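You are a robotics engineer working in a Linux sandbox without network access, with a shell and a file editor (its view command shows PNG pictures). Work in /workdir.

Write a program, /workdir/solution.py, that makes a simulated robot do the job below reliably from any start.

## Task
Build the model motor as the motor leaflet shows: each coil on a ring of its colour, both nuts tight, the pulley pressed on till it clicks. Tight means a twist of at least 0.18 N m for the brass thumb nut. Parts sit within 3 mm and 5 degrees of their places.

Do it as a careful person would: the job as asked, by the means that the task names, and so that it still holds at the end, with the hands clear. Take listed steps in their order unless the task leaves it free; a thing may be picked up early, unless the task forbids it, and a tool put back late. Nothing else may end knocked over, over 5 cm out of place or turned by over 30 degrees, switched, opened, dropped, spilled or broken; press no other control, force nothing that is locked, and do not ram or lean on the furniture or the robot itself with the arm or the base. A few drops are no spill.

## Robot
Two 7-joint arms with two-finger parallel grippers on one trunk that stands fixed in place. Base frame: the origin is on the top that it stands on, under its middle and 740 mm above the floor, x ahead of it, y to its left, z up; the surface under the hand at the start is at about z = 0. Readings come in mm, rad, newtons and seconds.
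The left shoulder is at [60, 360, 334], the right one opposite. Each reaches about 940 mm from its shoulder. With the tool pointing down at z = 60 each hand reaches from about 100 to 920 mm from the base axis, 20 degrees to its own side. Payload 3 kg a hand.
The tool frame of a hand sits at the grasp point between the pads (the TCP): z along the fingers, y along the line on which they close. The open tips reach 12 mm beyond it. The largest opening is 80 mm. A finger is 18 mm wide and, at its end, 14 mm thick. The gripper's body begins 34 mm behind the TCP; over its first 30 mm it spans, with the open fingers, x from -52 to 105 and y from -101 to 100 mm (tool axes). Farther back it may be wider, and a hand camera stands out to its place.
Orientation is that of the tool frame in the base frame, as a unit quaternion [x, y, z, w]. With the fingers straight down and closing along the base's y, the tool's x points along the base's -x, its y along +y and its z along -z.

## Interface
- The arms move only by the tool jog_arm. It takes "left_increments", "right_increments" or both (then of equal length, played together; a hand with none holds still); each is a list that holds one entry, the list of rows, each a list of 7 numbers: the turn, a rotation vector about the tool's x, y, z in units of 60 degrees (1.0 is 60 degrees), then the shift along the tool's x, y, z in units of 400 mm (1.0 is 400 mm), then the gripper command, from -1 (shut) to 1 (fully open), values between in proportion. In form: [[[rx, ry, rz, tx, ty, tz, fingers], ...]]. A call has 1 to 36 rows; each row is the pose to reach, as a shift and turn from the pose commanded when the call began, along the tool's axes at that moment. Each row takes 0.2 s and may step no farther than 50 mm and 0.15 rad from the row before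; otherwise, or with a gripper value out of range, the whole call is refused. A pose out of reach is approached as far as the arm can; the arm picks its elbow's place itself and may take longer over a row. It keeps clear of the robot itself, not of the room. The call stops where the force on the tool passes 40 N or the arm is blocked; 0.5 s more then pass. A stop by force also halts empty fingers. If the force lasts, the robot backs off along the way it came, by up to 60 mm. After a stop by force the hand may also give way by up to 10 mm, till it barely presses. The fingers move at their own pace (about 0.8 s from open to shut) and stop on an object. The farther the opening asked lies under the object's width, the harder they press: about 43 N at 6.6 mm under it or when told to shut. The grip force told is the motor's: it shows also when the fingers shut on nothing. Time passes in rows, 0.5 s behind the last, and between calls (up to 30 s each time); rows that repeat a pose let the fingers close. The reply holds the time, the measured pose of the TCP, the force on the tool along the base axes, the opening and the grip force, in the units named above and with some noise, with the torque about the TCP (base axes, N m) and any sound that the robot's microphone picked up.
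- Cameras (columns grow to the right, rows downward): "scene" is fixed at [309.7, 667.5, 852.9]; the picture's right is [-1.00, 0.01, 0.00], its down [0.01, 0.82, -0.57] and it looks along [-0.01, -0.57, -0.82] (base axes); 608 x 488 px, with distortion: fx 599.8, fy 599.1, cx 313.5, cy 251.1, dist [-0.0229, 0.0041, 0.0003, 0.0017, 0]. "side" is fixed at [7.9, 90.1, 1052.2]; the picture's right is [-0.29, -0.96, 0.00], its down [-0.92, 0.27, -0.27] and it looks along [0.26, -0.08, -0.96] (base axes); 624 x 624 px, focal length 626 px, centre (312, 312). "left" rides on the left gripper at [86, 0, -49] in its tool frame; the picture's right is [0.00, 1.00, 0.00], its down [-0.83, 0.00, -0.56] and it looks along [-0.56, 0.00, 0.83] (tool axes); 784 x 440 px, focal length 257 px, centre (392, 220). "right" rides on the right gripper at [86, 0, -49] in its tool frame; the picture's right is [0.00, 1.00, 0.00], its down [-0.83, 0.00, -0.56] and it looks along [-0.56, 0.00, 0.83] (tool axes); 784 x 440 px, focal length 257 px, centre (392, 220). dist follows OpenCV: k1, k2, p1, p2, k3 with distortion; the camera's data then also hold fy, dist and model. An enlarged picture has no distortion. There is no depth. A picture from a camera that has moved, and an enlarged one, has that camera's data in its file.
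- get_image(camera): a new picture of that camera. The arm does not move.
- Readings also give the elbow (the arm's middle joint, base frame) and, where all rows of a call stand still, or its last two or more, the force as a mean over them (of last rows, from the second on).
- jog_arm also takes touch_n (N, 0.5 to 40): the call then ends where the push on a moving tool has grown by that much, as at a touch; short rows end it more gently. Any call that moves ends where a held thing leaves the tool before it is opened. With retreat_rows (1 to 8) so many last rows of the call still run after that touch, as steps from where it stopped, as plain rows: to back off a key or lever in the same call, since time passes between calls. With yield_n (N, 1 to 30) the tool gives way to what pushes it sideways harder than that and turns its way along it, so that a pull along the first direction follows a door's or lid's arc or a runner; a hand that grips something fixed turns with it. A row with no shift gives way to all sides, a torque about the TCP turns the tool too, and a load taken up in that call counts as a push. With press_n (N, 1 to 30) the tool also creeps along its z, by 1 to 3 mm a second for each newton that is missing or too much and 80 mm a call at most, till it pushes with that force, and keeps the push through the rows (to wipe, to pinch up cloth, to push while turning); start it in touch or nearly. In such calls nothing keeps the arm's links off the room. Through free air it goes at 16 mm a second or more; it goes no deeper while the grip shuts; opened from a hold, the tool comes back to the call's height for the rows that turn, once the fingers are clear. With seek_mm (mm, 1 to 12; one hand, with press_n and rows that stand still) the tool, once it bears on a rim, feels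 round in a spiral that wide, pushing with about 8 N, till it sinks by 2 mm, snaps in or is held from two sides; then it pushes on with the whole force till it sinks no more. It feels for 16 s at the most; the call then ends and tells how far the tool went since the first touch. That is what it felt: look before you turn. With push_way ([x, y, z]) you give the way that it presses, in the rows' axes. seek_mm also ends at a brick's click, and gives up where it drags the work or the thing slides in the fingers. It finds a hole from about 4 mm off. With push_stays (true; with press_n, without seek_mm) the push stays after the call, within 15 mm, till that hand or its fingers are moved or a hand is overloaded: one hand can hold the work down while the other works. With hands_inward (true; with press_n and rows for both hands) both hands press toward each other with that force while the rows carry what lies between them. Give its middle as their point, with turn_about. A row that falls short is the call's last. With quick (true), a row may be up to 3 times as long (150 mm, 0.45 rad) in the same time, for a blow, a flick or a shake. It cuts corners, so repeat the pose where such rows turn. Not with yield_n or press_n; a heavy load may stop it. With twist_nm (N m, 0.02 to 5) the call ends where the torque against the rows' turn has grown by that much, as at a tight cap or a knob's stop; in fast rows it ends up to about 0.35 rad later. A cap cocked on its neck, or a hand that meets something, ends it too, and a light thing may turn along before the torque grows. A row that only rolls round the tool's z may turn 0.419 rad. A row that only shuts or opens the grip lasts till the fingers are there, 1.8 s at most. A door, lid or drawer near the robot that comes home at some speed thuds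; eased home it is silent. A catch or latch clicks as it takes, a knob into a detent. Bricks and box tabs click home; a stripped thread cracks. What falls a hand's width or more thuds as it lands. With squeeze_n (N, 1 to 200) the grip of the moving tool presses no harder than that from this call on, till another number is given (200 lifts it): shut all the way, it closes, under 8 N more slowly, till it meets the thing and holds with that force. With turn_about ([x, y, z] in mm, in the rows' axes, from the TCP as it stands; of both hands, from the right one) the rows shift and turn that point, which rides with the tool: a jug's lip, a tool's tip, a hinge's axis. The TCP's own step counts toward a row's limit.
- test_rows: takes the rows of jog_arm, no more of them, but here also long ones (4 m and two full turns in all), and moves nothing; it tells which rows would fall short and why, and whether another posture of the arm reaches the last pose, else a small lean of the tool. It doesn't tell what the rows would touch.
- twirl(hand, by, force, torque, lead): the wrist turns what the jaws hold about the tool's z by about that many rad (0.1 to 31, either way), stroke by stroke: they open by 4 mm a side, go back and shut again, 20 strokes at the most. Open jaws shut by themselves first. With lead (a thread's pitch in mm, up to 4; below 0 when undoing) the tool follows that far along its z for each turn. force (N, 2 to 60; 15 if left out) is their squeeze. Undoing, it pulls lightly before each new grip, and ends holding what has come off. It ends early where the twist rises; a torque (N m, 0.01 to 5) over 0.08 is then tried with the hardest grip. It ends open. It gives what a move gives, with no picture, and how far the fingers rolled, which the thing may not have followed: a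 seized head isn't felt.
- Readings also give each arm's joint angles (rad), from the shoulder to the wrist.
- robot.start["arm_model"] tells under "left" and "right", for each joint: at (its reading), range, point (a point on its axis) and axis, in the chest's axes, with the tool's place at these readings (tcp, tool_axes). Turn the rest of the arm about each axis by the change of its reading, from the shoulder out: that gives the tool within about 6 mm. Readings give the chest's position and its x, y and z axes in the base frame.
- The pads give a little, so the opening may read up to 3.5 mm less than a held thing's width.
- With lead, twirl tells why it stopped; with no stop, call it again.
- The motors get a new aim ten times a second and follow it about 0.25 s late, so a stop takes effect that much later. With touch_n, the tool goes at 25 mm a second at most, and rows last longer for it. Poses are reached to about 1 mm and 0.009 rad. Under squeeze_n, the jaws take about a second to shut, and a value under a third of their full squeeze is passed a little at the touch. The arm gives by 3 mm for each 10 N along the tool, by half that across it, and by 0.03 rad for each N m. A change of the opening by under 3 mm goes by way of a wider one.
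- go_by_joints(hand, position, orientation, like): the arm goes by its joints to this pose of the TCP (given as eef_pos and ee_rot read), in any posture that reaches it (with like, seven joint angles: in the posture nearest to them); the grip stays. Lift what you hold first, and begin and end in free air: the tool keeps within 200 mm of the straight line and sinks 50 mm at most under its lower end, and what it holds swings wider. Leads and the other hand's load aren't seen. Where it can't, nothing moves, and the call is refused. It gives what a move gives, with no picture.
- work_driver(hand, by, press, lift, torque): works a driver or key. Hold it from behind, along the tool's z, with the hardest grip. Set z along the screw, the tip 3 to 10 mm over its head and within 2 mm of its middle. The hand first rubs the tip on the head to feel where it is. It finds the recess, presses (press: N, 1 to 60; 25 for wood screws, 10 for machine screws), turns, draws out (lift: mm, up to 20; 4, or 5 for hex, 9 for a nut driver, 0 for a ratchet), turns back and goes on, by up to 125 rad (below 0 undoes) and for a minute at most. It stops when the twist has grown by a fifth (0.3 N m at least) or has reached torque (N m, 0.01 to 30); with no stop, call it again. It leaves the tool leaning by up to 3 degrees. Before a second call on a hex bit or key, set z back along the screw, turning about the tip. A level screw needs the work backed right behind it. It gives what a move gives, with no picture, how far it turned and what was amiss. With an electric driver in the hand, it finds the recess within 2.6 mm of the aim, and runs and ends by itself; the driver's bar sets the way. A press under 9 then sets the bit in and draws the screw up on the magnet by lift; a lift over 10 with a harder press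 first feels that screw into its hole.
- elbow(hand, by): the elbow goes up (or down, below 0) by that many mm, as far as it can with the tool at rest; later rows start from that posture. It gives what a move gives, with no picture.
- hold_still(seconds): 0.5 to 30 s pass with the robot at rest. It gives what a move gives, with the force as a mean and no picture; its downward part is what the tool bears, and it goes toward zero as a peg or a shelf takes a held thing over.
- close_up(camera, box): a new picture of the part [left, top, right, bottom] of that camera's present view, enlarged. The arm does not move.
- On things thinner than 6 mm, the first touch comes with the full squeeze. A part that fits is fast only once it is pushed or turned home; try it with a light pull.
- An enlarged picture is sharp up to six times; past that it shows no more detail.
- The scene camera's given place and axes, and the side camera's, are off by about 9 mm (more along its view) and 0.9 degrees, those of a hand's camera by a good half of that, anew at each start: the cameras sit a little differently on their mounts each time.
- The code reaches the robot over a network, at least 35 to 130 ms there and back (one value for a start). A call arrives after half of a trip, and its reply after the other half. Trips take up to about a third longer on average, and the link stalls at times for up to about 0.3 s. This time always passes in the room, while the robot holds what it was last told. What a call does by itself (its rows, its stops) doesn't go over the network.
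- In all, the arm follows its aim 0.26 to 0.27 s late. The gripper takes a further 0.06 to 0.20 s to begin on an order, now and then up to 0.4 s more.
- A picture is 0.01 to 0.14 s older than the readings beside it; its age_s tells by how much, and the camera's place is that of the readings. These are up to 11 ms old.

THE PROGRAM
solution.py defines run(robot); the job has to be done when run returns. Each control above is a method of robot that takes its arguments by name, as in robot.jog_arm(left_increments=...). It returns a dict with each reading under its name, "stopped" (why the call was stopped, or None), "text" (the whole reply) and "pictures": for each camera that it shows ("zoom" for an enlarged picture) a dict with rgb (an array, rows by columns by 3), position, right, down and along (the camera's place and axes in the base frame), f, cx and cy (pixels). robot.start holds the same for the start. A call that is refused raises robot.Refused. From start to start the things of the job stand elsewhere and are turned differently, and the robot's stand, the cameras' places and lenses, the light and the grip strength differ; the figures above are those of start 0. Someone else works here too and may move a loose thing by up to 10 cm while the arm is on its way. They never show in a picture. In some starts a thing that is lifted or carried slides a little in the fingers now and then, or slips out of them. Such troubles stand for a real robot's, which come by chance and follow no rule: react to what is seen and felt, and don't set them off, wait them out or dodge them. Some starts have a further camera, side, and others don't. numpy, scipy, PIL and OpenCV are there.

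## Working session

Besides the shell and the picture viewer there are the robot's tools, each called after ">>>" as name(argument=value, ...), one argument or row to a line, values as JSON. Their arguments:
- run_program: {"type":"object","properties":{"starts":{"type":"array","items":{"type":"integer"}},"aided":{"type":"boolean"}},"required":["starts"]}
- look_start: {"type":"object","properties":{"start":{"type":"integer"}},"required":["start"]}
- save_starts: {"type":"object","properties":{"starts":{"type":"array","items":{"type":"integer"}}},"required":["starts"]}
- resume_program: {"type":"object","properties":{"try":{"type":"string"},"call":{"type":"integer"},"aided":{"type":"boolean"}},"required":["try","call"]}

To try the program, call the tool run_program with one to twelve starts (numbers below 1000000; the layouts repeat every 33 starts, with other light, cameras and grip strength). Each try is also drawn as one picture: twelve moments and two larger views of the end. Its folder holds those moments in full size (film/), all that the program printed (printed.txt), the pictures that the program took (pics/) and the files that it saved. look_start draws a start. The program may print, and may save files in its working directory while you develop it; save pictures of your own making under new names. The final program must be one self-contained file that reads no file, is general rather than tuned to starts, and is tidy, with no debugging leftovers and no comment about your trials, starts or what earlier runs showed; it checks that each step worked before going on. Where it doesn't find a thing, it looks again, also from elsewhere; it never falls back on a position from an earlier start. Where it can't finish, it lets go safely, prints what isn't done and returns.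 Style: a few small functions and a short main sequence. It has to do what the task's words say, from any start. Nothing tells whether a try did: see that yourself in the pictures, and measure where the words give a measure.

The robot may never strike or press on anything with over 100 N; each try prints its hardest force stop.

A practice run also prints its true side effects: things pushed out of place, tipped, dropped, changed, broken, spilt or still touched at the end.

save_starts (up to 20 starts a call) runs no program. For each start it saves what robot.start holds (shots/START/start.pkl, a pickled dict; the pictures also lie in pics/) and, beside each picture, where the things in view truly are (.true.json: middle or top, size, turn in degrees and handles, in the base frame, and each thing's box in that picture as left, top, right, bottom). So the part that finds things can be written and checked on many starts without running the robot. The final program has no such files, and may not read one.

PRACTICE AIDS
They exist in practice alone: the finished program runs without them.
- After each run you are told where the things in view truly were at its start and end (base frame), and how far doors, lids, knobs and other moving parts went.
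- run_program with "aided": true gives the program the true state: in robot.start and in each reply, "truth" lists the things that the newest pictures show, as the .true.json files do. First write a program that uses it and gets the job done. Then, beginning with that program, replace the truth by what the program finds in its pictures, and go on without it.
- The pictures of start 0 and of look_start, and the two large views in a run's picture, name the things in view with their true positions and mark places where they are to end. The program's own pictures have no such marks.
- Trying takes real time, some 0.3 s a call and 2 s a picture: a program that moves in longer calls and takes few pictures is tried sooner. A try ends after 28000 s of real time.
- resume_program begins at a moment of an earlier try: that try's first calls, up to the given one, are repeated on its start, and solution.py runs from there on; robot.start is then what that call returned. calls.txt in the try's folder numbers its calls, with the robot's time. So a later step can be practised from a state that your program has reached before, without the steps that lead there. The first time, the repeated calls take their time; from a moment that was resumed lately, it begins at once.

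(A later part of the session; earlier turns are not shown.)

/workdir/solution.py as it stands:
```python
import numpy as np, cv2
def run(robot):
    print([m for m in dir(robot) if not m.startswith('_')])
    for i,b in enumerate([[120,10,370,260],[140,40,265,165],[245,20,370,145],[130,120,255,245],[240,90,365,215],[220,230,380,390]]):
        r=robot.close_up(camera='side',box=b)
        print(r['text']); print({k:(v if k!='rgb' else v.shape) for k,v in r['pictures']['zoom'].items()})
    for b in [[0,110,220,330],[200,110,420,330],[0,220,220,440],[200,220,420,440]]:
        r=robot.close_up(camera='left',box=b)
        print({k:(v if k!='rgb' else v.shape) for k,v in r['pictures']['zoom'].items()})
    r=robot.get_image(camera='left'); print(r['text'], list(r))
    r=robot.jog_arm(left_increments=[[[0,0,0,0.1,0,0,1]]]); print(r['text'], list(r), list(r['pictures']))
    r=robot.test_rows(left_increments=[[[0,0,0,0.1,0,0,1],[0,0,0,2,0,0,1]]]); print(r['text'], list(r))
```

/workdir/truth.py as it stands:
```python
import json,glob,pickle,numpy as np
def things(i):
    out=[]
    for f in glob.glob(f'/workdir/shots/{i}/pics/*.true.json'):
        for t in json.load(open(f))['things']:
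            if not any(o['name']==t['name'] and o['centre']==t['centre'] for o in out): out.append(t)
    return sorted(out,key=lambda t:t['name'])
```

View /workdir/v/a.png

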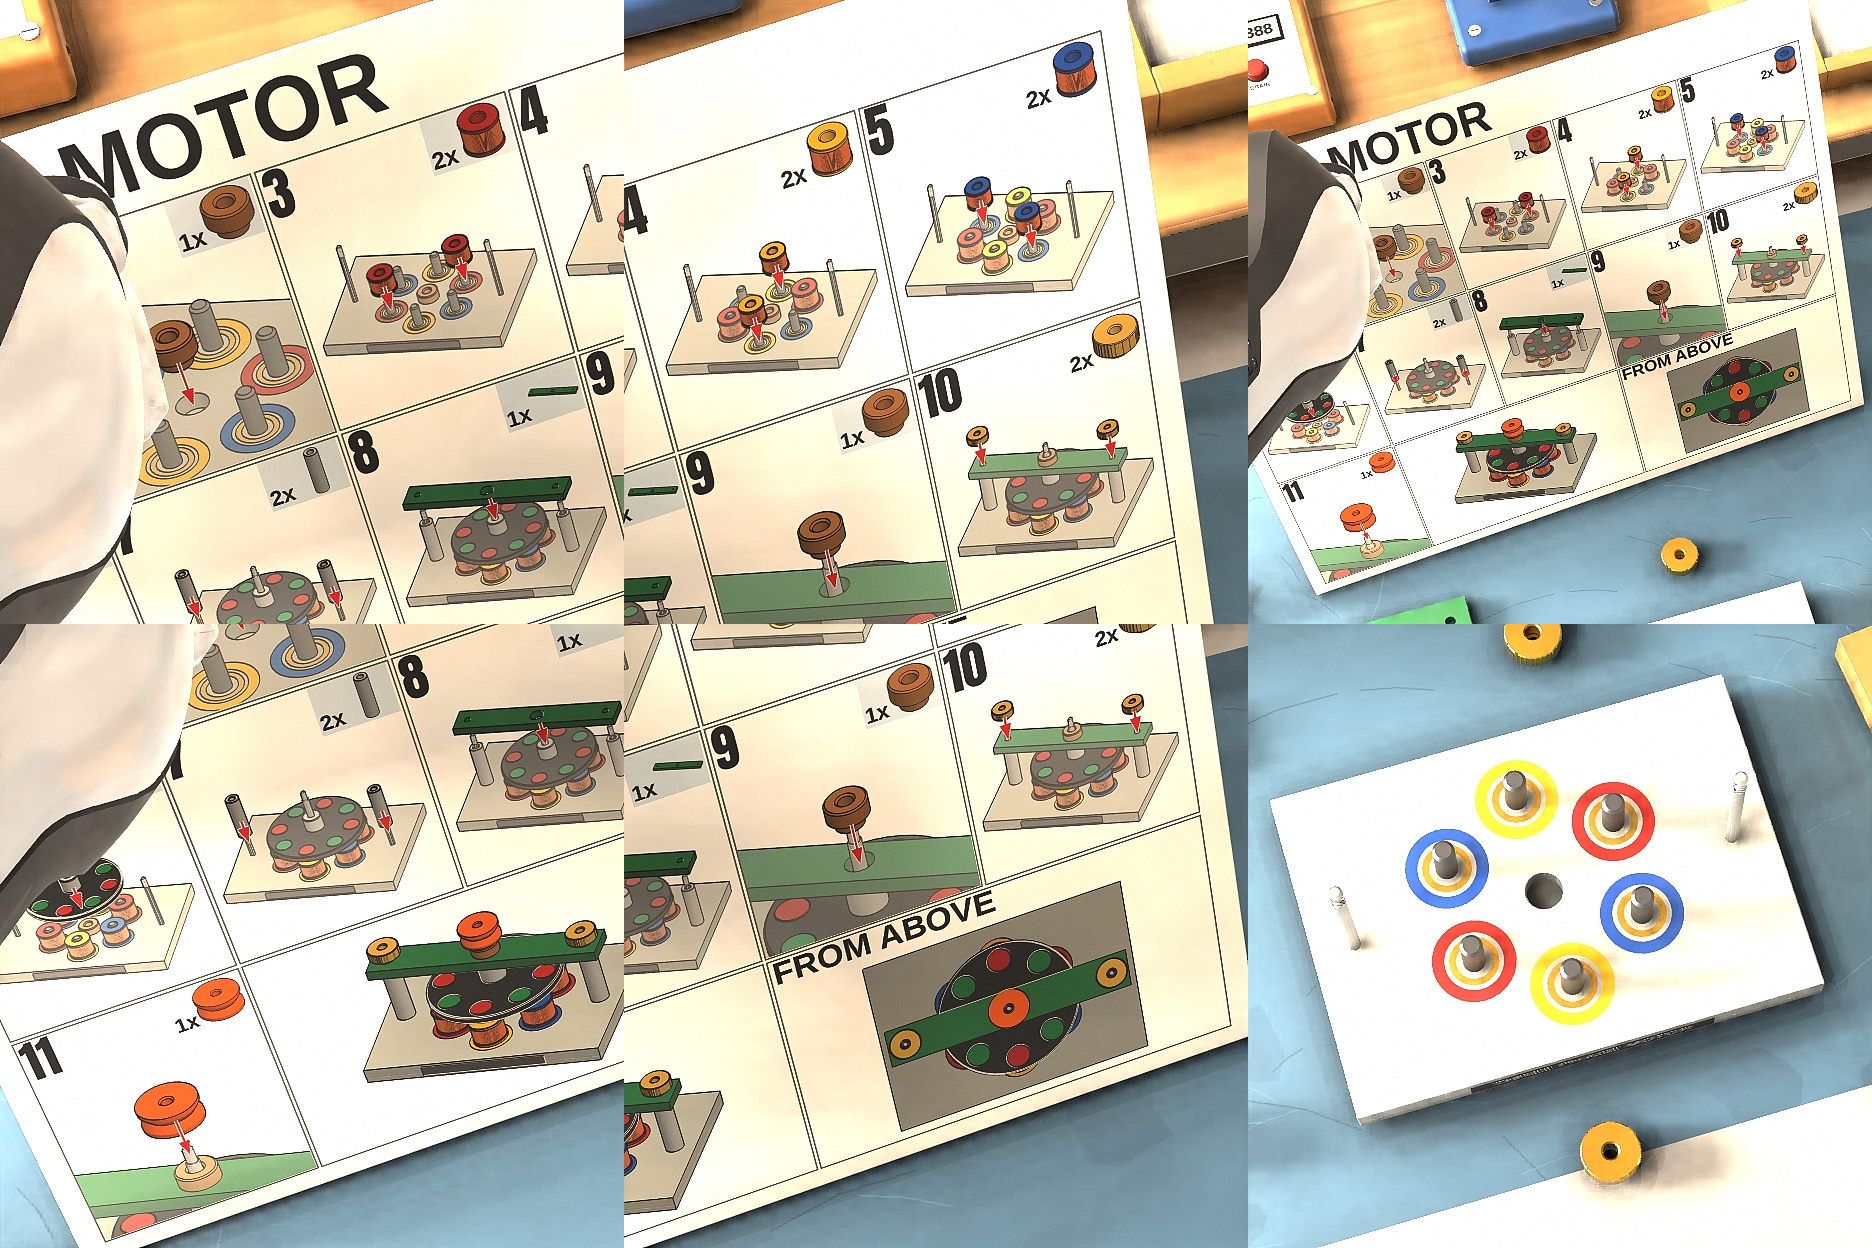

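```bash
cd /workdir; python3 -c "
from truth import *
for i in range(33):
    s=pickle.load(open(f'shots/{i}/start.pkl','rb'))
    p=s['pictures']
    print(i,[ (c,p[c]['f'],p[c]['cx'],p[c]['cy'],p[c].get('model'),int(p[c]['rgb'].mean())) for c in ('left','right')], np.round(s['left_joint angles'],1),s['left_width'])
" | awk 'NR%3==1'
mkdir -p exp; cat > exp/lib0.py <<'E'
import numpy as np, cv2, time, pickle
from scipy.spatial.transform import Rotation as Rot
R0=np.diag([-1.,1,-1])
def ori(yaw,tilt=0):
    return Rot.from_euler('z',yaw,degrees=True).as_matrix()@R0@Rot.from_euler('y',tilt,degrees=True).as_matrix()
class A:
    def __init__(s,robot,side):
        s.r=robot;s.side=side;s.upd(robot.start);s.cp,s.cR=s.p.copy(),s.R.copy();s.g=1
    def upd(s,r):
        s.last=r;s.p=np.array(r[s.side+'_eef_pos']);s.R=Rot.from_quat(r[s.side+'_ee_rot']).as_matrix();s.q=np.array(r[s.side+'_joint angles'])
    def move(s,p,R=None,g=None,step=40,hold=0,**kw):
        p=np.array(p,float);R=s.cR if R is None else R
        if g is not None:s.g=g
        d=s.cR.T@(p-s.cp);w=Rot.from_matrix(s.cR.T@R).as_rotvec()
        n=int(max(1,np.ceil(np.linalg.norm(d)/step),np.ceil(np.linalg.norm(w)/.14)))
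        rows=[[*(w*k/n/(np.pi/3)),*(d*k/n/400),s.g] for k in range(1,n+1)]
        rows+=[rows[-1]]*hold
        t=time.time()
        r=s.r.jog_arm(**{s.side+'_increments':[[[float(v) for v in x] for x in rows]]},**kw);s.upd(r)
        s.cp,s.cR=p,R
        print(s.side,'to',p.round(1),'err',(s.p-p).round(1),np.degrees(Rot.from_matrix(s.R@R.T).as_rotvec()).round(2),'t',r['time_s'],'real %.1f'%(time.time()-t),r['stopped'],r[s.side+'_contact_force'],s.q)
        return r
    def look(s,target,dist,yaw,elev=90):
        R=ori(yaw,elev-56)
        al=R@np.array([-.562,0,.827]);p=np.array(target)-al*dist-R@np.array([86,0,-49.])
        s.move(p,R,hold=1)
    def zoom(s,pt,k):
        R=s.R;c=s.p+R@np.array([86,0,-49.]);v=R.T@(np.array(pt)-c)
        z=v@[-.562,0,.827];u=392+256.9*v[1]/z;w=220+256.9*(v@[-.827,0,-.562])/z
        b=[u-392/k,w-220/k,u+392/k,w+220/k]
        b=[int(round(x)) for x in (max(0,b[0]),max(0,b[1]),min(784,b[2]),min(440,b[3]))]
        return s.r.close_up(camera=s.side,box=b)['pictures']['zoom']
E
cat > exp/e1.py <<'E'
def run(robot):
    L=A(robot,'left');Rr=A(robot,'right')
    print(ori(0,34)@np.array([-.562,0,.827]))
    Rr.move([400,-500,350])
    P=[318,12,18]
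    L.move([380,200,330])
    t=time.time()
    L.look([300,100,0],520,0); robot.get_image(camera='left')
    for yaw,el,d in [(0,90,280),(60,90,280),(-60,90,280),(-90,56,330),(-45,56,330),(0,56,330),(-135,56,330)]:
        L.look(P,d,yaw,el); t=time.time();L.zoom(P,3);print('pic',time.time()-t)
    L.move([330,100,300],ori(-90))
    for k in range(4):
        L.move(L.cp+([330,100,300]-L.p),hold=1)
    for k in range(3):
        L.move(L.cp+[0.5,0,0],hold=0)
    for k in range(3):
        L.move(L.cp+[-0.5,0,0],hold=0)
    robot.get_image(camera='scene');robot.get_image(camera='side')
E
cat exp/lib0.py exp/e1.py > solution.py
```

```text
0 [('left', 256.9, 392.0, 220.0, None, 102), ('right', 256.9, 392.0, 220.0, None, 88)] [ 0.1 -0.2  0.1  2.4  0.   1.   0.3] 80.2
3 [('left', 256.9, 392.0, 220.0, None, 102), ('right', 256.9, 392.0, 220.0, None, 120)] [-0.3 -0.3  0.   2.5  0.   0.9 -0.3] 80.3
6 [('left', 256.9, 392.0, 220.0, None, 86), ('right', 256.9, 392.0, 220.0, None, 81)] [ 0.2 -0.1  0.1  2.3  0.   0.9  0.3] 80.0
9 [('left', 256.9, 392.0, 220.0, None, 94), ('right', 256.9, 392.0, 220.0, None, 111)] [ 0.3  0.   0.1  2.1 -0.   1.   0.4] 80.1
12 [('left', 256.9, 392.0, 220.0, None, 99), ('right', 256.9, 392.0, 220.0, None, 109)] [ 0.6  0.1  0.1  1.9 -0.   1.1  0.7] 79.9
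15 [('left', 256.9, 392.0, 220.0, None, 128), ('right', 256.9, 392.0, 220.0, None, 126)] [ 0.7  0.1 -0.2  2.1  0.   0.9  0.5] 80.2
18 [('left', 256.9, 392.0, 220.0, None, 100), ('right', 256.9, 392.0, 220.0, None, 112)] [ 0.6  0.4  0.1  1.6 -0.   1.2  0.7] 80.1
21 [('left', 256.9, 392.0, 220.0, None, 89), ('right', 256.9, 392.0, 220.0, None, 114)] [ 0.6  0.3  0.1  1.8 -0.   1.1  0.7] 80.3
24 [('left', 256.9, 392.0, 220.0, None, 105), ('right', 256.9, 392.0, 220.0, None, 95)] [ 0.6  0.1 -0.2  2.1  0.   0.9  0.5] 80.4
27 [('left', 256.9, 392.0, 220.0, None, 79), ('right', 256.9, 392.0, 220.0, None, 88)] [ 0.3 -0.1  0.1  2.5  0.   0.8  0.4] 80.0
30 [('left', 256.9, 392.0, 220.0, None, 100), ('right', 256.9, 392.0, 220.0, None, 103)] [ 0.1 -0.1  0.1  2.4  0.   0.9  0.2] 79.8
```

>>> run_program(
  starts=[0],
)

```text
start 0: the program ran to its end; ended at 35 s after 31 calls; force stops 0; side effects: none; picture: runs/004_start0/film.png
truly, at the start (base frame, mm): red coil middle [493.0, 323.0, 12.0], turned -106.0 degrees; yellow coil middle [172.0, 171.0, 12.0], turned -48.0 degrees; blue coil middle [297.0, 331.0, 12.0], turned 114.0 degrees; red coil middle [259.0, 221.0, 12.0], turned -152.0 degrees; yellow coil middle [462.0, 393.0, 12.0], turned -53.0 degrees; blue coil middle [237.0, 322.0, 12.0], turned -76.0 degrees; spacer tube middle [251.0, -303.0, 50.0], turned -84.0 degrees; spacer tube middle [354.0, -155.0, 50.0], turned -84.0 degrees; bronze bush middle [460.0, -228.0, 9.0], turned 97.0 degrees; magnet rotor middle [342.0, -253.0, 56.0], turned -84.0 degrees; bearing bridge middle [435.0, 255.0, 5.0], turned -90.0 degrees; bronze bush middle [192.0, -99.0, 9.0], turned 90.0 degrees; brass thumb nut middle [197.0, 35.0, 8.0], turned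 -42.0 degrees; brass thumb nut middle [436.0, 1.0, 8.0], turned -90.0 degrees; belt pulley middle [251.0, 396.0, 8.0], turned 7.0 degrees; motor leaflet middle [595.0, 53.0, 133.0], turned -86.0 degrees
truly, at the end (base frame, mm): red coil middle [493.0, 323.0, 12.0], turned -106.0 degrees; yellow coil middle [172.0, 171.0, 12.0], turned -48.0 degrees; blue coil middle [297.0, 331.0, 12.0], turned 114.0 degrees; red coil middle [259.0, 221.0, 12.0], turned -152.0 degrees; yellow coil middle [462.0, 393.0, 12.0], turned -53.0 degrees; blue coil middle [237.0, 322.0, 12.0], turned -76.0 degrees; spacer tube middle [251.0, -303.0, 50.0], turned -84.0 degrees; spacer tube middle [354.0, -155.0, 50.0], turned -84.0 degrees; bronze bush middle [460.0, -228.0, 9.0], turned 97.0 degrees; magnet rotor middle [342.0, -253.0, 56.0], turned -84.0 degrees; bearing bridge middle [435.0, 255.0, 5.0], turned -90.0 degrees; bronze bush middle [192.0, -99.0, 9.0], turned 90.0 degrees; brass thumb nut middle [197.0, 35.0, 8.0], turned -42.0 degrees; brass thumb nut middle [436.0, 1.0, 8.0], turned -90.0 degrees; belt pulley middle [251.0, 396.0, 8.0], turned 7.0 degrees; motor base middle [315.0, 30.0, 50.0], turned -90.0 degrees
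56  1.969 -0.162  1.477  0.035]
pic 1.7425260543823242
left to [318.  111.5 241.9] err [-1.2 -0.3 -1.5] [-0.08 -0.24  0.16] t 16.5 real 1.5 None [-0.2, -0.1, 0.3] [ 0.511 -0.471  0.278  2.791  0.169  0.81  -0.925]
pic 1.2111854553222656
left to [247.7  82.3 241.9] err [-0.9  0.1  0.6] [-0.04 -0.11  0.08] t 18.6 real 1.6 None [0.3, 0.5, 0.3] [ 0.504 -0.611  0.518  2.841  0.375  0.881 -0.089]
pic 1.2380728721618652
left to [218.5  12.  241.9] err [-0.5  0.8 -0.1] [-0.11 -0.23  0.  ] t 20.6 real 1.3 None [0.4, -0.1, 0.6] [ 0.363 -0.524  0.81   2.7    0.489  0.88   0.777]
pic 1.7772326469421387
left to [388.3  82.3 241.9] err [0.2 0.3 0.7] [-0.19  0.17  0.03] t 24.9 real 3.3 None [0.1, 0.7, -0.7] [ 0.504 -0.227  0.197  2.571  0.066  0.794 -1.705]
pic 1.2509725093841553
left to [330. 100. 300.] err [0.6 1.2 0.2] [-0.16  0.16  0.16] t 26.7 real 2.0 None [-0.1, 0.2, -0.4] [ 0.417 -0.527  0.335  2.653  0.202  1.002 -0.969]
left to [329.4  98.8 299.8] err [1.2 1.2 0.3] [-0.08  0.24 -0.08] t 27.7 real 1.8 None [0.4, 0.1, -0.4] [ 0.417 -0.524  0.337  2.649  0.201  1.002 -0.97 ]
left to [328.8  98.8 299.7] err [0.3 0.9 0.3] [-0.08  0.24 -0.08] t 28.7 real 1.0 None [0.1, 0.4, 0.0] [ 0.421 -0.527  0.337  2.651  0.202  1.002 -0.969]
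left to [329.7  99.1 299.7] err [0.5 0.5 0.1] [-0.08  0.24 -0.08] t 29.6 real 0.9 None [-0.5, -0.1, -0.6] [ 0.419 -0.524  0.337  2.649  0.202  1.002 -0.969]
left to [329.5  99.5 299.9] err [ 0.6  0.1 -0.2] [-0.08  0.24 -0.08] t 30.6 real 0.8 None [0.8, 0.5, -0.4] [ 0.419 -0.524  0.337  2.649  0.202  1.002 -0.969]
left to [330.   99.5 299.9] err [ 0.1  0.1 -0.2] [-0.08  0.24 -0.08] t 31.4 real 0.8 None [-0.5, -0.2, -0.4] [ 0.419 -0.524  0.337  2.649  0.202  1.002 -0.969]
left to [330.5  99.5 299.9] err [ 0.3  0.7 -0.1] [-0.08  0.24 -0.08] t 32.2 real 0.8 None [-0.2, -0.2, -0.2] [ 0.417 -0.524  0.335  2.649  0.201  1.002 -0.97 ]
left to [331.   99.5 299.9] err [-0.3  0.6  0. ] [-0.08  0.24 -0.08] t 32.9 real 1.5 None [0.0, 0.1, 0.3] [ 0.417 -0.524  0.337  2.649  0.201  1.002 -0.97 ]
left to [330.5  99.5 299.9] err [0.2 0.6 0. ] [-0.08  0.24 -0.08] t 33.7 real 0.7 None [0.6, -1.2, 1.2] [ 0.417 -0.524  0.337  2.649  0.201  1.002 -0.97 ]
left to [330.   99.5 299.9] err [-0.3  0.6 -0.1] [-0.08  0.24 -0.08] t 34.5 real 0.7 None [-0.2, 0.5, 0.8] [ 0.419 -0.525  0.337  2.651  0.202  1.002 -0.97 ]
left to [329.5  99.5 299.9] err [0.2 0.6 0. ] [-0.08  0.24 -0.08] t 35.3 real 0.7 None [-0.6, -0.2, -0.2] [ 0.419 -0.525  0.337  2.651  0.202  1.002 -0.97 ]
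```

```bash
cd /workdir; d=$(ls -d runs/* | tail -1); echo $d; cat $d/printed.txt; ls $d/pics | grep png
```

```text
runs/004_start0
[ 0.00346658  0.         -0.99988048]
right to [ 400. -500.  350.] err [ 2.   0.5 -1.5] [0. 0. 0.] t 3.0 real 2.8 None [-0.2, 0.7, 0.2] [-0.134 -0.586 -0.229  2.58  -0.138  1.14  -0.269]
left to [380. 200. 330.] err [0.9 1.  0.2] [ 0.   -0.34  0.  ] t 4.4 real 1.2 None [0.0, -0.9, 0.1] [ 0.241 -0.607  0.204  2.648  0.129  1.093  0.351]
left to [342.1 100.  431.2] err [1.7 0.  1.5] [ 0.14 -0.03  0.08] t 6.1 real 1.1 None [0.1, 0.5, -0.6] [ 0.312 -0.239  0.225  2.049  0.344  1.847  0.524]
left to [360.9  12.  209.3] err [ 0.2 -1.  -0.6] [0.14 0.08 0.08] t 8.2 real 2.0 None [-0.3, 0.3, 0.1] [0.393 0.18  0.33  2.175 0.34  1.278 0.553]
pic 1.5297040939331055
left to [339.5  49.2 209.3] err [-0.6  1.5 -1. ] [-0.18  0.04  0.28] t 10.6 real 2.0 None [0.1, 0.3, -0.4] [ 0.365 -0.185  0.312  2.658  0.962  0.822  0.988]
pic 1.1384601593017578
left to [339.5 -25.2 209.3] err [ 0.2 -1.1 -0.7] [-0.01 -0.14 -0.13] t 14.5 real 3.4 None [-0.9, -0.1, 0.6] [ 0.539  0.326  0.456  1.969 -0.162  1.477  0.035]
pic 1.7425260543823242
left to [318.  111.5 241.9] err [-1.2 -0.3 -1.5] [-0.08 -0.24  0.16] t 16.5 real 1.5 None [-0.2, -0.1, 0.3] [ 0.511 -0.471  0.278  2.791  0.169  0.81  -0.925]
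pic 1.2111854553222656
left to [247.7  82.3 241.9] err [-0.9  0.1  0.6] [-0.04 -0.11  0.08] t 18.6 real 1.6 None [0.3, 0.5, 0.3] [ 0.504 -0.611  0.518  2.841  0.375  0.881 -0.089]
pic 1.2380728721618652
left to [218.5  12.  241.9] err [-0.5  0.8 -0.1] [-0.11 -0.23  0.  ] t 20.6 real 1.3 None [0.4, -0.1, 0.6] [ 0.363 -0.524  0.81   2.7    0.489  0.88   0.777]
pic 1.7772326469421387
left to [388.3  82.3 241.9] err [0.2 0.3 0.7] [-0.19  0.17  0.03] t 24.9 real 3.3 None [0.1, 0.7, -0.7] [ 0.504 -0.227  0.197  2.571  0.066  0.794 -1.705]
pic 1.2509725093841553
left to [330. 100. 300.] err [0.6 1.2 0.2] [-0.16  0.16  0.16] t 26.7 real 2.0 None [-0.1, 0.2, -0.4] [ 0.417 -0.527  0.335  2.653  0.202  1.002 -0.969]
left to [329.4  98.8 299.8] err [1.2 1.2 0.3] [-0.08  0.24 -0.08] t 27.7 real 1.8 None [0.4, 0.1, -0.4] [ 0.417 -0.524  0.337  2.649  0.201  1.002 -0.97 ]
left to [328.8  98.8 299.7] err [0.3 0.9 0.3] [-0.08  0.24 -0.08] t 28.7 real 1.0 None [0.1, 0.4, 0.0] [ 0.421 -0.527  0.337  2.651  0.202  1.002 -0.969]
left to [329.7  99.1 299.7] err [0.5 0.5 0.1] [-0.08  0.24 -0.08] t 29.6 real 0.9 None [-0.5, -0.1, -0.6] [ 0.419 -0.524  0.337  2.649  0.202  1.002 -0.969]
left to [329.5  99.5 299.9] err [ 0.6  0.1 -0.2] [-0.08  0.24 -0.08] t 30.6 real 0.8 None [0.8, 0.5, -0.4] [ 0.419 -0.524  0.337  2.649  0.202  1.002 -0.969]
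left to [330.   99.5 299.9] err [ 0.1  0.1 -0.2] [-0.08  0.24 -0.08] t 31.4 real 0.8 None [-0.5, -0.2, -0.4] [ 0.419 -0.524  0.337  2.649  0.202  1.002 -0.969]
left to [330.5  99.5 299.9] err [ 0.3  0.7 -0.1] [-0.08  0.24 -0.08] t 32.2 real 0.8 None [-0.2, -0.2, -0.2] [ 0.417 -0.524  0.335  2.649  0.201  1.002 -0.97 ]
left to [331.   99.5 299.9] err [-0.3  0.6  0. ] [-0.08  0.24 -0.08] t 32.9 real 1.5 None [0.0, 0.1, 0.3] [ 0.417 -0.524  0.337  2.649  0.201  1.002 -0.97 ]
left to [330.5  99.5 299.9] err [0.2 0.6 0. ] [-0.08  0.24 -0.08] t 33.7 real 0.7 None [0.6, -1.2, 1.2] [ 0.417 -0.524  0.337  2.649  0.201  1.002 -0.97 ]
left to [330.   99.5 299.9] err [-0.3  0.6 -0.1] [-0.08  0.24 -0.08] t 34.5 real 0.7 None [-0.2, 0.5, 0.8] [ 0.419 -0.525  0.337  2.651  0.202  1.002 -0.97 ]
left to [329.5  99.5 299.9] err [0.2 0.6 0. ] [-0.08  0.24 -0.08] t 35.3 real 0.7 None [-0.6, -0.2, -0.2] [ 0.419 -0.525  0.337  2.651  0.202  1.002 -0.97 ]
000_left.png
000_right.png
000_scene.png
000_side.png
005_left.png
007_zoom.png
009_zoom.png
012_zoom.png
014_zoom.png
016_zoom.png
019_zoom.png
021_zoom.png
035_scene.png
036_side.png
```

```bash
cd /workdir; cat > mont.py <<'E'
import sys,cv2,numpy as np,glob
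def mont(ims,cols,out,labels=None,scale=1):
    h=max(i.shape[0] for i in ims);w=max(i.shape[1] for i in ims)
    rows=(len(ims)+cols-1)//cols
    M=np.zeros((rows*h,cols*w,3),np.uint8)
    for k,i in enumerate(ims):
        r,c=divmod(k,cols);M[r*h:r*h+i.shape[0],c*w:c*w+i.shape[1]]=i
    if scale!=1:M=cv2.resize(M,None,fx=scale,fy=scale,interpolation=cv2.INTER_AREA)
    if labels:
        for k,l in enumerate(labels):
            r,c=divmod(k,cols);cv2.putText(M,str(l),(int(c*w*scale)+4,int(r*h*scale)+16),0,.55,(0,0,0),3);cv2.putText(M,str(l),(int(c*w*scale)+4,int(r*h*scale)+16),0,.55,(0,255,255),1)
    cv2.imwrite(out,M)
if __name__=='__main__':
    d=sys.argv[1];cols=int(sys.argv[2]);scale=float(sys.argv[3])
    fs=[glob.glob(f'{d}/pics/{int(n):03d}_*.png')[0] for n in sys.argv[4:]]
    mont([cv2.imread(f) for f in fs],cols,'/workdir/v/a.png',sys.argv[4:],scale)
E
python3 mont.py runs/004_start0 2 1 5 7 9 14 16 19
```

```text
(no output)
```

View /workdir/v/a.png

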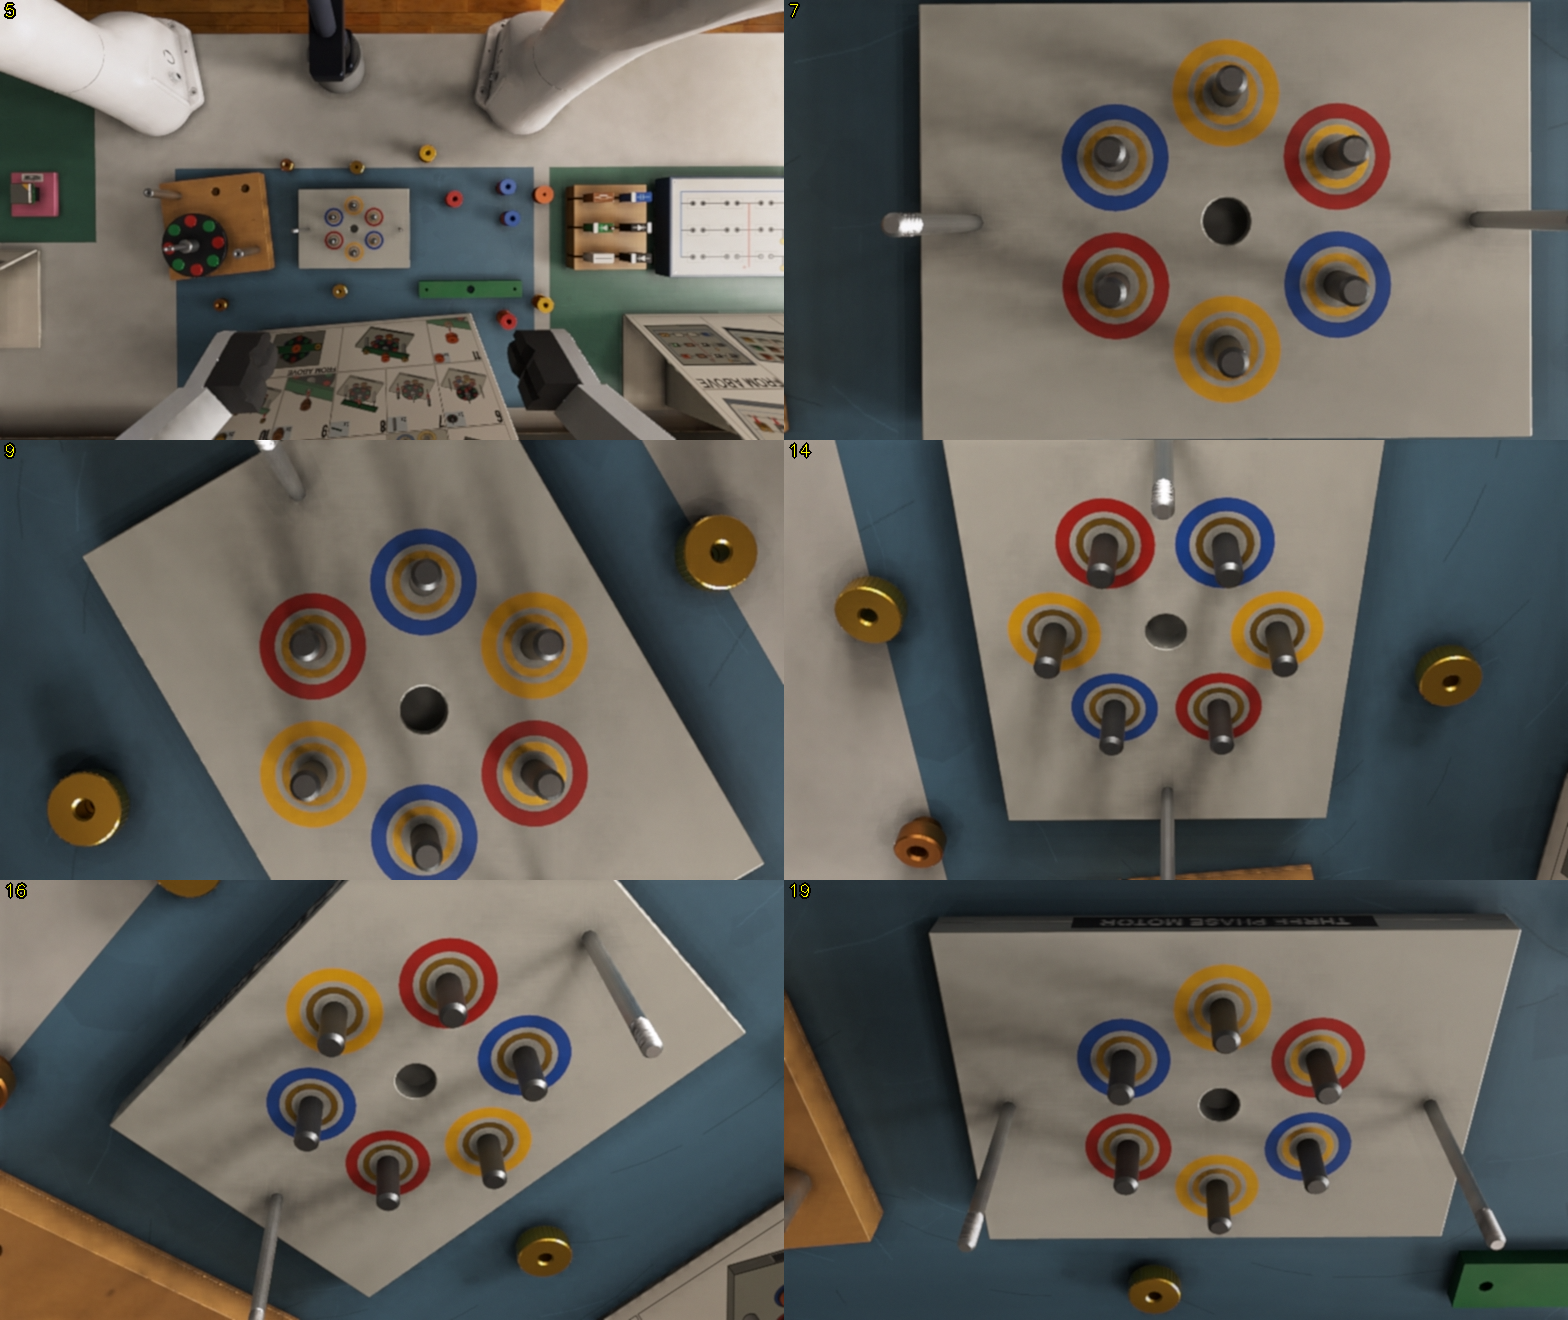

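```bash
cd /workdir; cat > vis0.py <<'E'
import numpy as np,cv2,json,glob
from scipy.spatial.transform import Rotation as Rot
from scipy.optimize import least_squares
from scipy.ndimage import map_coordinates,gaussian_filter
def load(d,n):
    f=glob.glob(f'{d}/pics/{int(n):03d}_*.png')[0]
    j=json.load(open(f[:-4]+'.json'));j['rgb']=cv2.imread(f)[:,:,::-1].copy();return j
class V:
    def __init__(s,j,cal=np.zeros(6)):
        s.j=j;s.rgb=j['rgb'];s.f=j['f'];s.c=np.array([j['cx'],j['cy']])-.5
        M=np.array([j['right'],j['down'],j['along']],float);u,_,vt=np.linalg.svd(M);s.M0=u@vt;s.C0=np.array(j['position'],float);s.set(cal)
    def set(s,cal):
        s.M=Rot.from_rotvec(cal[:3]).as_matrix()@s.M0;s.C=s.C0+s.M0.T@cal[3:6];return s
    def proj(s,P):
        q=(np.asarray(P,float)-s.C)@s.M.T;return s.c+s.f*q[...,:2]/q[...,2:]
    def ray(s,uv):
        q=(np.asarray(uv,float)-s.c)/s.f;return np.concatenate([q,np.ones(q.shape[:-1]+(1,))],-1)@s.M
    def plane(s,uv,z):
        r=s.ray(uv);return s.C+r*((z-s.C[2])/r[...,2:])
def edges(v,P,Q,span,n=41):
    a=v.proj(P-Q*span);b=v.proj(P+Q*span);t=np.linspace(0,1,n)[None,:,None]
    uv=a[:,None]*(1-t)+b[:,None]*t
    im=v.rgb.astype(np.float32)
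    s=np.stack([map_coordinates(im[...,k],[uv[...,1],uv[...,0]],order=1,cval=np.nan) for k in range(3)],-1)
    g=np.linalg.norm(gaussian_filter(s,(0,1.5,0),order=(0,1,0)),axis=-1)
    ok=np.isfinite(g).all(1);g=np.nan_to_num(g)
    k=np.clip(g.argmax(1),1,n-2);i=np.arange(len(P))
    d=.5*(g[i,k-1]-g[i,k+1])/(g[i,k-1]-2*g[i,k]+g[i,k+1]-1e-9)
    tt=((k+np.clip(d,-1,1))/(n-1))[:,None]
    return a*(1-tt)+b*tt,ok
E
cat > exp/ba.py <<'E'
import sys;sys.path.insert(0,'/workdir')
from vis0 import *
d='runs/004_start0'
vs=[V(load(d,n)) for n in (7,9,12,14,16,19,21)]
def rings(v):
    h=cv2.cvtColor(v.rgb,cv2.COLOR_RGB2HSV)
    m=((h[...,1]>120)&(h[...,2]>70)).astype(np.uint8)
    return m
# initial: clicked centre of hole per view
x=np.array([0,0,0,0,0,0,315,30,14,0,44,18.])
def cent(x): 
    a=x[9]+np.arange(6)*np.pi/3;return np.c_[x[6]+x[10]*np.cos(a),x[7]+x[10]*np.sin(a),np.full(6,x[8])]
click={0:(442,220),1:(424,269),3:(382,191),4:(416,200),5:(435,224)}
def f0(y):
    return np.concatenate([vs[k].set(y[:6]).proj([315,30,14])-c for k,c in click.items()]+[y[:3]*100,y[3:6]/5])
x[:6]=least_squares(f0,np.zeros(6)).x;print(x[:6])
th=np.linspace(0,2*np.pi,40,endpoint=False);N=np.c_[np.cos(th),np.sin(th),0*th]
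for span in (2.5,2,1.5,1.5):
    obs=[]
    for v in vs:
        v.set(x[:6]);P=(cent(x)[:,None]+x[11]*N).reshape(-1,3);uv,ok=edges(v,P,np.tile(N,(6,1)),span);obs.append((uv[ok],np.repeat(np.arange(6),40)[ok]))
    def res(y):
        return np.concatenate([np.linalg.norm(v.set(y[:6]).plane(uv,y[8])-cent(y)[i],axis=1)-y[11] for v,(uv,i) in zip(vs,obs)])
    r=least_squares(res,x,loss='cauchy',f_scale=.1,x_scale=[.01]*3+[1]*6+[.01,1,1]);x=r.x
    print(np.round(x,4),np.median(abs(r.fun)))
for v,(uv,i) in zip(vs,obs):
    def res(y):
        z=x.copy();z[6:10]=y;return np.linalg.norm(v.set(x[:6]).plane(uv,z[8])-cent(z)[i],axis=1)-z[11]
    r=least_squares(res,x[6:10],loss='cauchy',f_scale=.1);print(np.round(r.x-x[6:10],3),np.median(abs(r.fun)))
np.save('exp/cal0L.npy',x)
v=vs[0].set(x[:6]);print('corners',v.plane([[136,4],[746,2],[748,435],[139,438]],x[8]),'hole',v.plane([[417,220],[467,220]],x[8]),'studs',v.plane([[193,222],[688,219]],x[8]))
def tri(l):
    A=0;b=0
    for k,uv in l:
        r=vs[k].set(x[:6]).ray(uv);r/=np.linalg.norm(r);m=np.eye(3)-np.outer(r,r);A=A+m;b=b+m@vs[k].C
    return np.linalg.solve(A,b)
print('stud top',tri([(3,(379,71)),(4,(653,169)),(5,(713,364))]),'core',tri([(0,(446,80)),(3,(263,229)),(4,(332,166)),(5,(443,161))]))
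E
python3 exp/ba.py
```

```text
[-3.49592538e-02 -2.57172384e-03 -3.13193329e-03 -9.66050217e-01
  5.15091967e+00 -1.15892702e+00]
[-1.050000e-01 -9.900000e-03  7.290000e-02 -1.132800e+00  1.632790e+01
  1.061866e+02  3.154575e+02  2.388900e+01  9.789800e+00  7.840000e-02
  3.018820e+01  1.244430e+01] 0.6219667615997508
[-3.000000e-04 -7.200000e-03  3.400000e-03 -1.415500e+00 -3.384100e+00
  1.736730e+01  3.154613e+02  2.949760e+01  2.074640e+01  9.700000e-03
  4.326680e+01  1.795610e+01] 0.09951499107948614
[ 2.500000e-03 -7.400000e-03 -1.000000e-03 -1.453900e+00 -4.139600e+00
  1.412020e+01  3.155011e+02  2.971080e+01  2.108420e+01  5.700000e-03
  4.376300e+01  1.815330e+01] 0.08877406114695319
[ 2.500000e-03 -7.300000e-03 -4.000000e-04 -1.437500e+00 -4.131700e+00
  1.418450e+01  3.154935e+02  2.970470e+01  2.108720e+01  6.400000e-03
  4.375320e+01  1.815020e+01] 0.08934420583094749
[-0.214 -0.151  0.195 -0.001] 0.04222326903743223
[ 0.03   0.083  0.108 -0.001] 0.04582564794451294
[ 0.063  0.017 -0.049 -0.001] 0.04210794991136346
[ 0.128  0.018 -0.312  0.001] 0.06187781114765123
[ 0.074 -0.167  0.035  0.   ] 0.05910407788644001
[-0.051 -0.023 -0.009  0.001] 0.052220524000787805
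[-0.034 -0.005  0.022  0.001] 0.056231882443931624
corners [[241.67667559 -74.43526238  21.08717626]
 [240.4081859  133.70025485  21.08717626]
 [388.85719536 134.66569822  21.08717626]
 [389.19596157 -73.65794524  21.08717626]] hole [[315.02671102  20.99658908  21.08717626]
 [315.03080349  38.07817698  21.08717626]] studs [[315.68878928 -55.23438395  21.08717626]
 [314.70640741 113.86857938  21.08717626]]
stud top [314.99760832 115.30861891  99.91088815] core [271.90925721  29.32997592  45.32497906]
```

```bash
cd /workdir; cat > exp/e2.py <<'E'
def run(robot):
    L=A(robot,'left');Rr=A(robot,'right')
    L.move([380,300,330])
    Rr.move([380,-300,330])
    P=[315,30,20]
    for yaw,el,d in [(0,90,280),(60,90,250),(120,80,250),(120,56,300),(60,45,300),(0,56,300),(-45,60,330),(90,90,450)]:
        Rr.look(P,d,yaw,el); Rr.zoom(P,3)
    Rr.move([350,-200,330],ori(0))
    for pt,yaw,el,d,k in [([342,-253,56],0,56,300,3.5),([342,-253,56],0,90,280,3),([192,-99,9],-60,56,200,6),([192,-99,9],-60,90,200,6),([354,-155,60],90,56,200,4),([460,-228,9],30,56,180,6)]:
        Rr.look(pt,d,yaw,el); Rr.zoom(pt,k)
    Rr.move([350,-200,330],ori(0))
    Rr.move([330,-220,200],ori(90,-40))
    for pt,yaw,el,d,k in [([259,221,12],0,56,180,6),([251,396,8],45,56,180,6),([251,396,8],45,90,180,6),([435,255,5],0,56,180,1.7),([197,35,8],-90,56,200,6),([172,171,12],-90,56,200,6)]:
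        L.look(pt,d,yaw,el); L.zoom(pt,k)
    L.move([330,100,200],ori(0));Rr.zoom([320,100,260],2)
    L.move([330,100,200],ori(-90));Rr.zoom([320,100,260],2);Rr.zoom([320,100,200],6)
    L.move([330,100,200],ori(0));Rr.zoom([320,100,200],6)
    L.move([330,100,200],ori(0),g=-1,hold=4);robot.get_image(camera='left');L.zoom([330,100,200],4)
E
cat exp/lib0.py exp/e2.py > solution.py
```

```text
(no output)
```

>>> run_program(
  starts=[0],
)

```text
start 0: the program crashed; ended at 25 s after 27 calls; force stops 0; side effects: none; picture: runs/005_start0/film.png
truly, at the start (base frame, mm): red coil middle [493.0, 323.0, 12.0], turned -106.0 degrees; yellow coil middle [172.0, 171.0, 12.0], turned -48.0 degrees; blue coil middle [297.0, 331.0, 12.0], turned 114.0 degrees; red coil middle [259.0, 221.0, 12.0], turned -152.0 degrees; yellow coil middle [462.0, 393.0, 12.0], turned -53.0 degrees; blue coil middle [237.0, 322.0, 12.0], turned -76.0 degrees; spacer tube middle [251.0, -303.0, 50.0], turned -84.0 degrees; spacer tube middle [354.0, -155.0, 50.0], turned -84.0 degrees; bronze bush middle [460.0, -228.0, 9.0], turned 97.0 degrees; magnet rotor middle [342.0, -253.0, 56.0], turned -84.0 degrees; bearing bridge middle [435.0, 255.0, 5.0], turned -90.0 degrees; bronze bush middle [192.0, -99.0, 9.0], turned 90.0 degrees; brass thumb nut middle [197.0, 35.0, 8.0], turned -42.0 degrees; brass thumb nut middle [436.0, 1.0, 8.0], turned -90.0 degrees; belt pulley middle [251.0, 396.0, 8.0], turned 7.0 degrees; motor leaflet middle [595.0, 53.0, 133.0], turned -86.0 degrees
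truly, at the end (base frame, mm): red coil middle [493.0, 323.0, 12.0], turned -106.0 degrees; yellow coil middle [172.0, 171.0, 12.0], turned -48.0 degrees; blue coil middle [297.0, 331.0, 12.0], turned 114.0 degrees; red coil middle [259.0, 221.0, 12.0], turned -152.0 degrees; yellow coil middle [462.0, 393.0, 12.0], turned -53.0 degrees; blue coil middle [237.0, 322.0, 12.0], turned -76.0 degrees; spacer tube middle [251.0, -303.0, 50.0], turned -84.0 degrees; spacer tube middle [354.0, -155.0, 50.0], turned -84.0 degrees; bronze bush middle [460.0, -228.0, 9.0], turned 97.0 degrees; magnet rotor middle [342.0, -253.0, 56.0], turned -84.0 degrees; bearing bridge middle [435.0, 255.0, 5.0], turned -90.0 degrees; bronze bush middle [192.0, -99.0, 9.0], turned 90.0 degrees; brass thumb nut middle [197.0, 35.0, 8.0], turned -42.0 degrees; brass thumb nut middle [436.0, 1.0, 8.0], turned -90.0 degrees; belt pulley middle [251.0, 396.0, 8.0], turned 7.0 degrees; motor base middle [315.0, 30.0, 50.0], turned -90.0 degrees
l 0.9 None [-1.0, 0.4, 0.5] [ 0.541  0.45   0.469  1.864 -0.113  1.464  0.204]
right to [356.3 -41.5 219.1] err [-75.8  32.4  17.5] [-10.64   0.64 -69.67] t 10.1 real 1.3 None [-0.6, -0.3, -0.7] [ 0.478 -0.197  0.522  2.496  0.134  0.995  0.024]
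right to [255.5 -73.1 199.7] err [-40.4 144.5  13.2] [-10.51   0.61 -69.88] t 12.6 real 2.1 None [0.8, 0.8, 0.2] [ 0.456 -0.033  0.808  2.409 -0.134  0.894  1.513]
right to [232.4  30.  219.1] err [ 74.4 100.4  -4.2] [-10.75   0.85 -69.61] t 15.4 real 2.3 None [0.1, 0.2, 0.7] [ 1.934  0.36  -0.894  2.039  0.351  1.079  2.068]
right to [255.9  89.1 250.3] err [ 74.8  41.5 -27.6] [-11.69   1.75 -40.98] t 16.6 real 1.2 None [0.1, -0.5, 0.0] [ 2.204  0.696 -1.309  1.979  0.733  1.241  2.073]
right to [315.   72.3 381.2] err [  18.1   56.3 -150.6] [  -8.03  -54.88 -156.82] t 17.6 real 1.1 None [0.6, 0.2, -0.3] [ 2.161  0.644 -1.281  1.962  0.709  1.269  1.939]
right to [ 350. -200.  330.] err [-16.9 328.6 -99.5] [-10.56   3.48 -78.28] t 18.5 real 0.8 None [0.2, 0.5, -0.4] [ 2.162  0.646 -1.281  1.962  0.709  1.269  1.941]
right to [ 259.4 -253.   255.1] err [ 73.7 381.6 -24.6] [-10.56   3.48 -78.28] t 19.3 real 0.8 None [-0.5, -0.8, -0.6] [ 2.162  0.646 -1.281  1.962  0.709  1.269  1.941]
right to [ 384.9 -253.   247.3] err [-30.2 258.6 -15.7] [-10.68   3.65 -78.72] t 21.1 real 1.5 None [0.0, -0.3, 0.1] [ 2.602  0.37  -1.874  2.492  1.154  1.005  1.374]
right to [178.8 -76.1 125.4] err [234.5 197.8  18.3] [  7.    11.88 -51.83] t 22.9 real 1.7 None [-0.2, 0.8, 0.5] [ 2.014  0.998 -1.299  1.997  1.342  1.222  2.07 ]
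right to [ 213.6 -136.4  120.3] err [173.2 196.4  10.6] [  6.89  11.61 -51.76] t 24.8 real 1.7 None [0.3, 0.1, 0.3] [ 2.201  0.799 -1.297  2.452  2.124  0.958  1.405]
Traceback (most recent call last):
  File "solution.py", line 42, in run
    Rr.look(pt,d,yaw,el); Rr.zoom(pt,k)
                          ~~~~~~~^^^^^^
  File "solution.py", line 32, in zoom
    return s.r.close_up(camera=s.side,box=b)['pictures']['zoom']
           ~~~~~~~~~~~~^^^^^^^^^^^^^^^^^^^^^
Refused: 537 is not a number from 0 to 440
```

```bash
cd /workdir; d=$(ls -d runs/* | tail -1); echo $d;  ls $d/pics | grep png | tr '\n' ' '
```

```text
runs/005_start0
000_left.png 000_right.png 000_scene.png 000_side.png 005_zoom.png 007_zoom.png 009_zoom.png 011_zoom.png 014_zoom.png 016_zoom.png 018_zoom.png 021_zoom.png 024_zoom.png 026_zoom.png 029_zoom.png 
```

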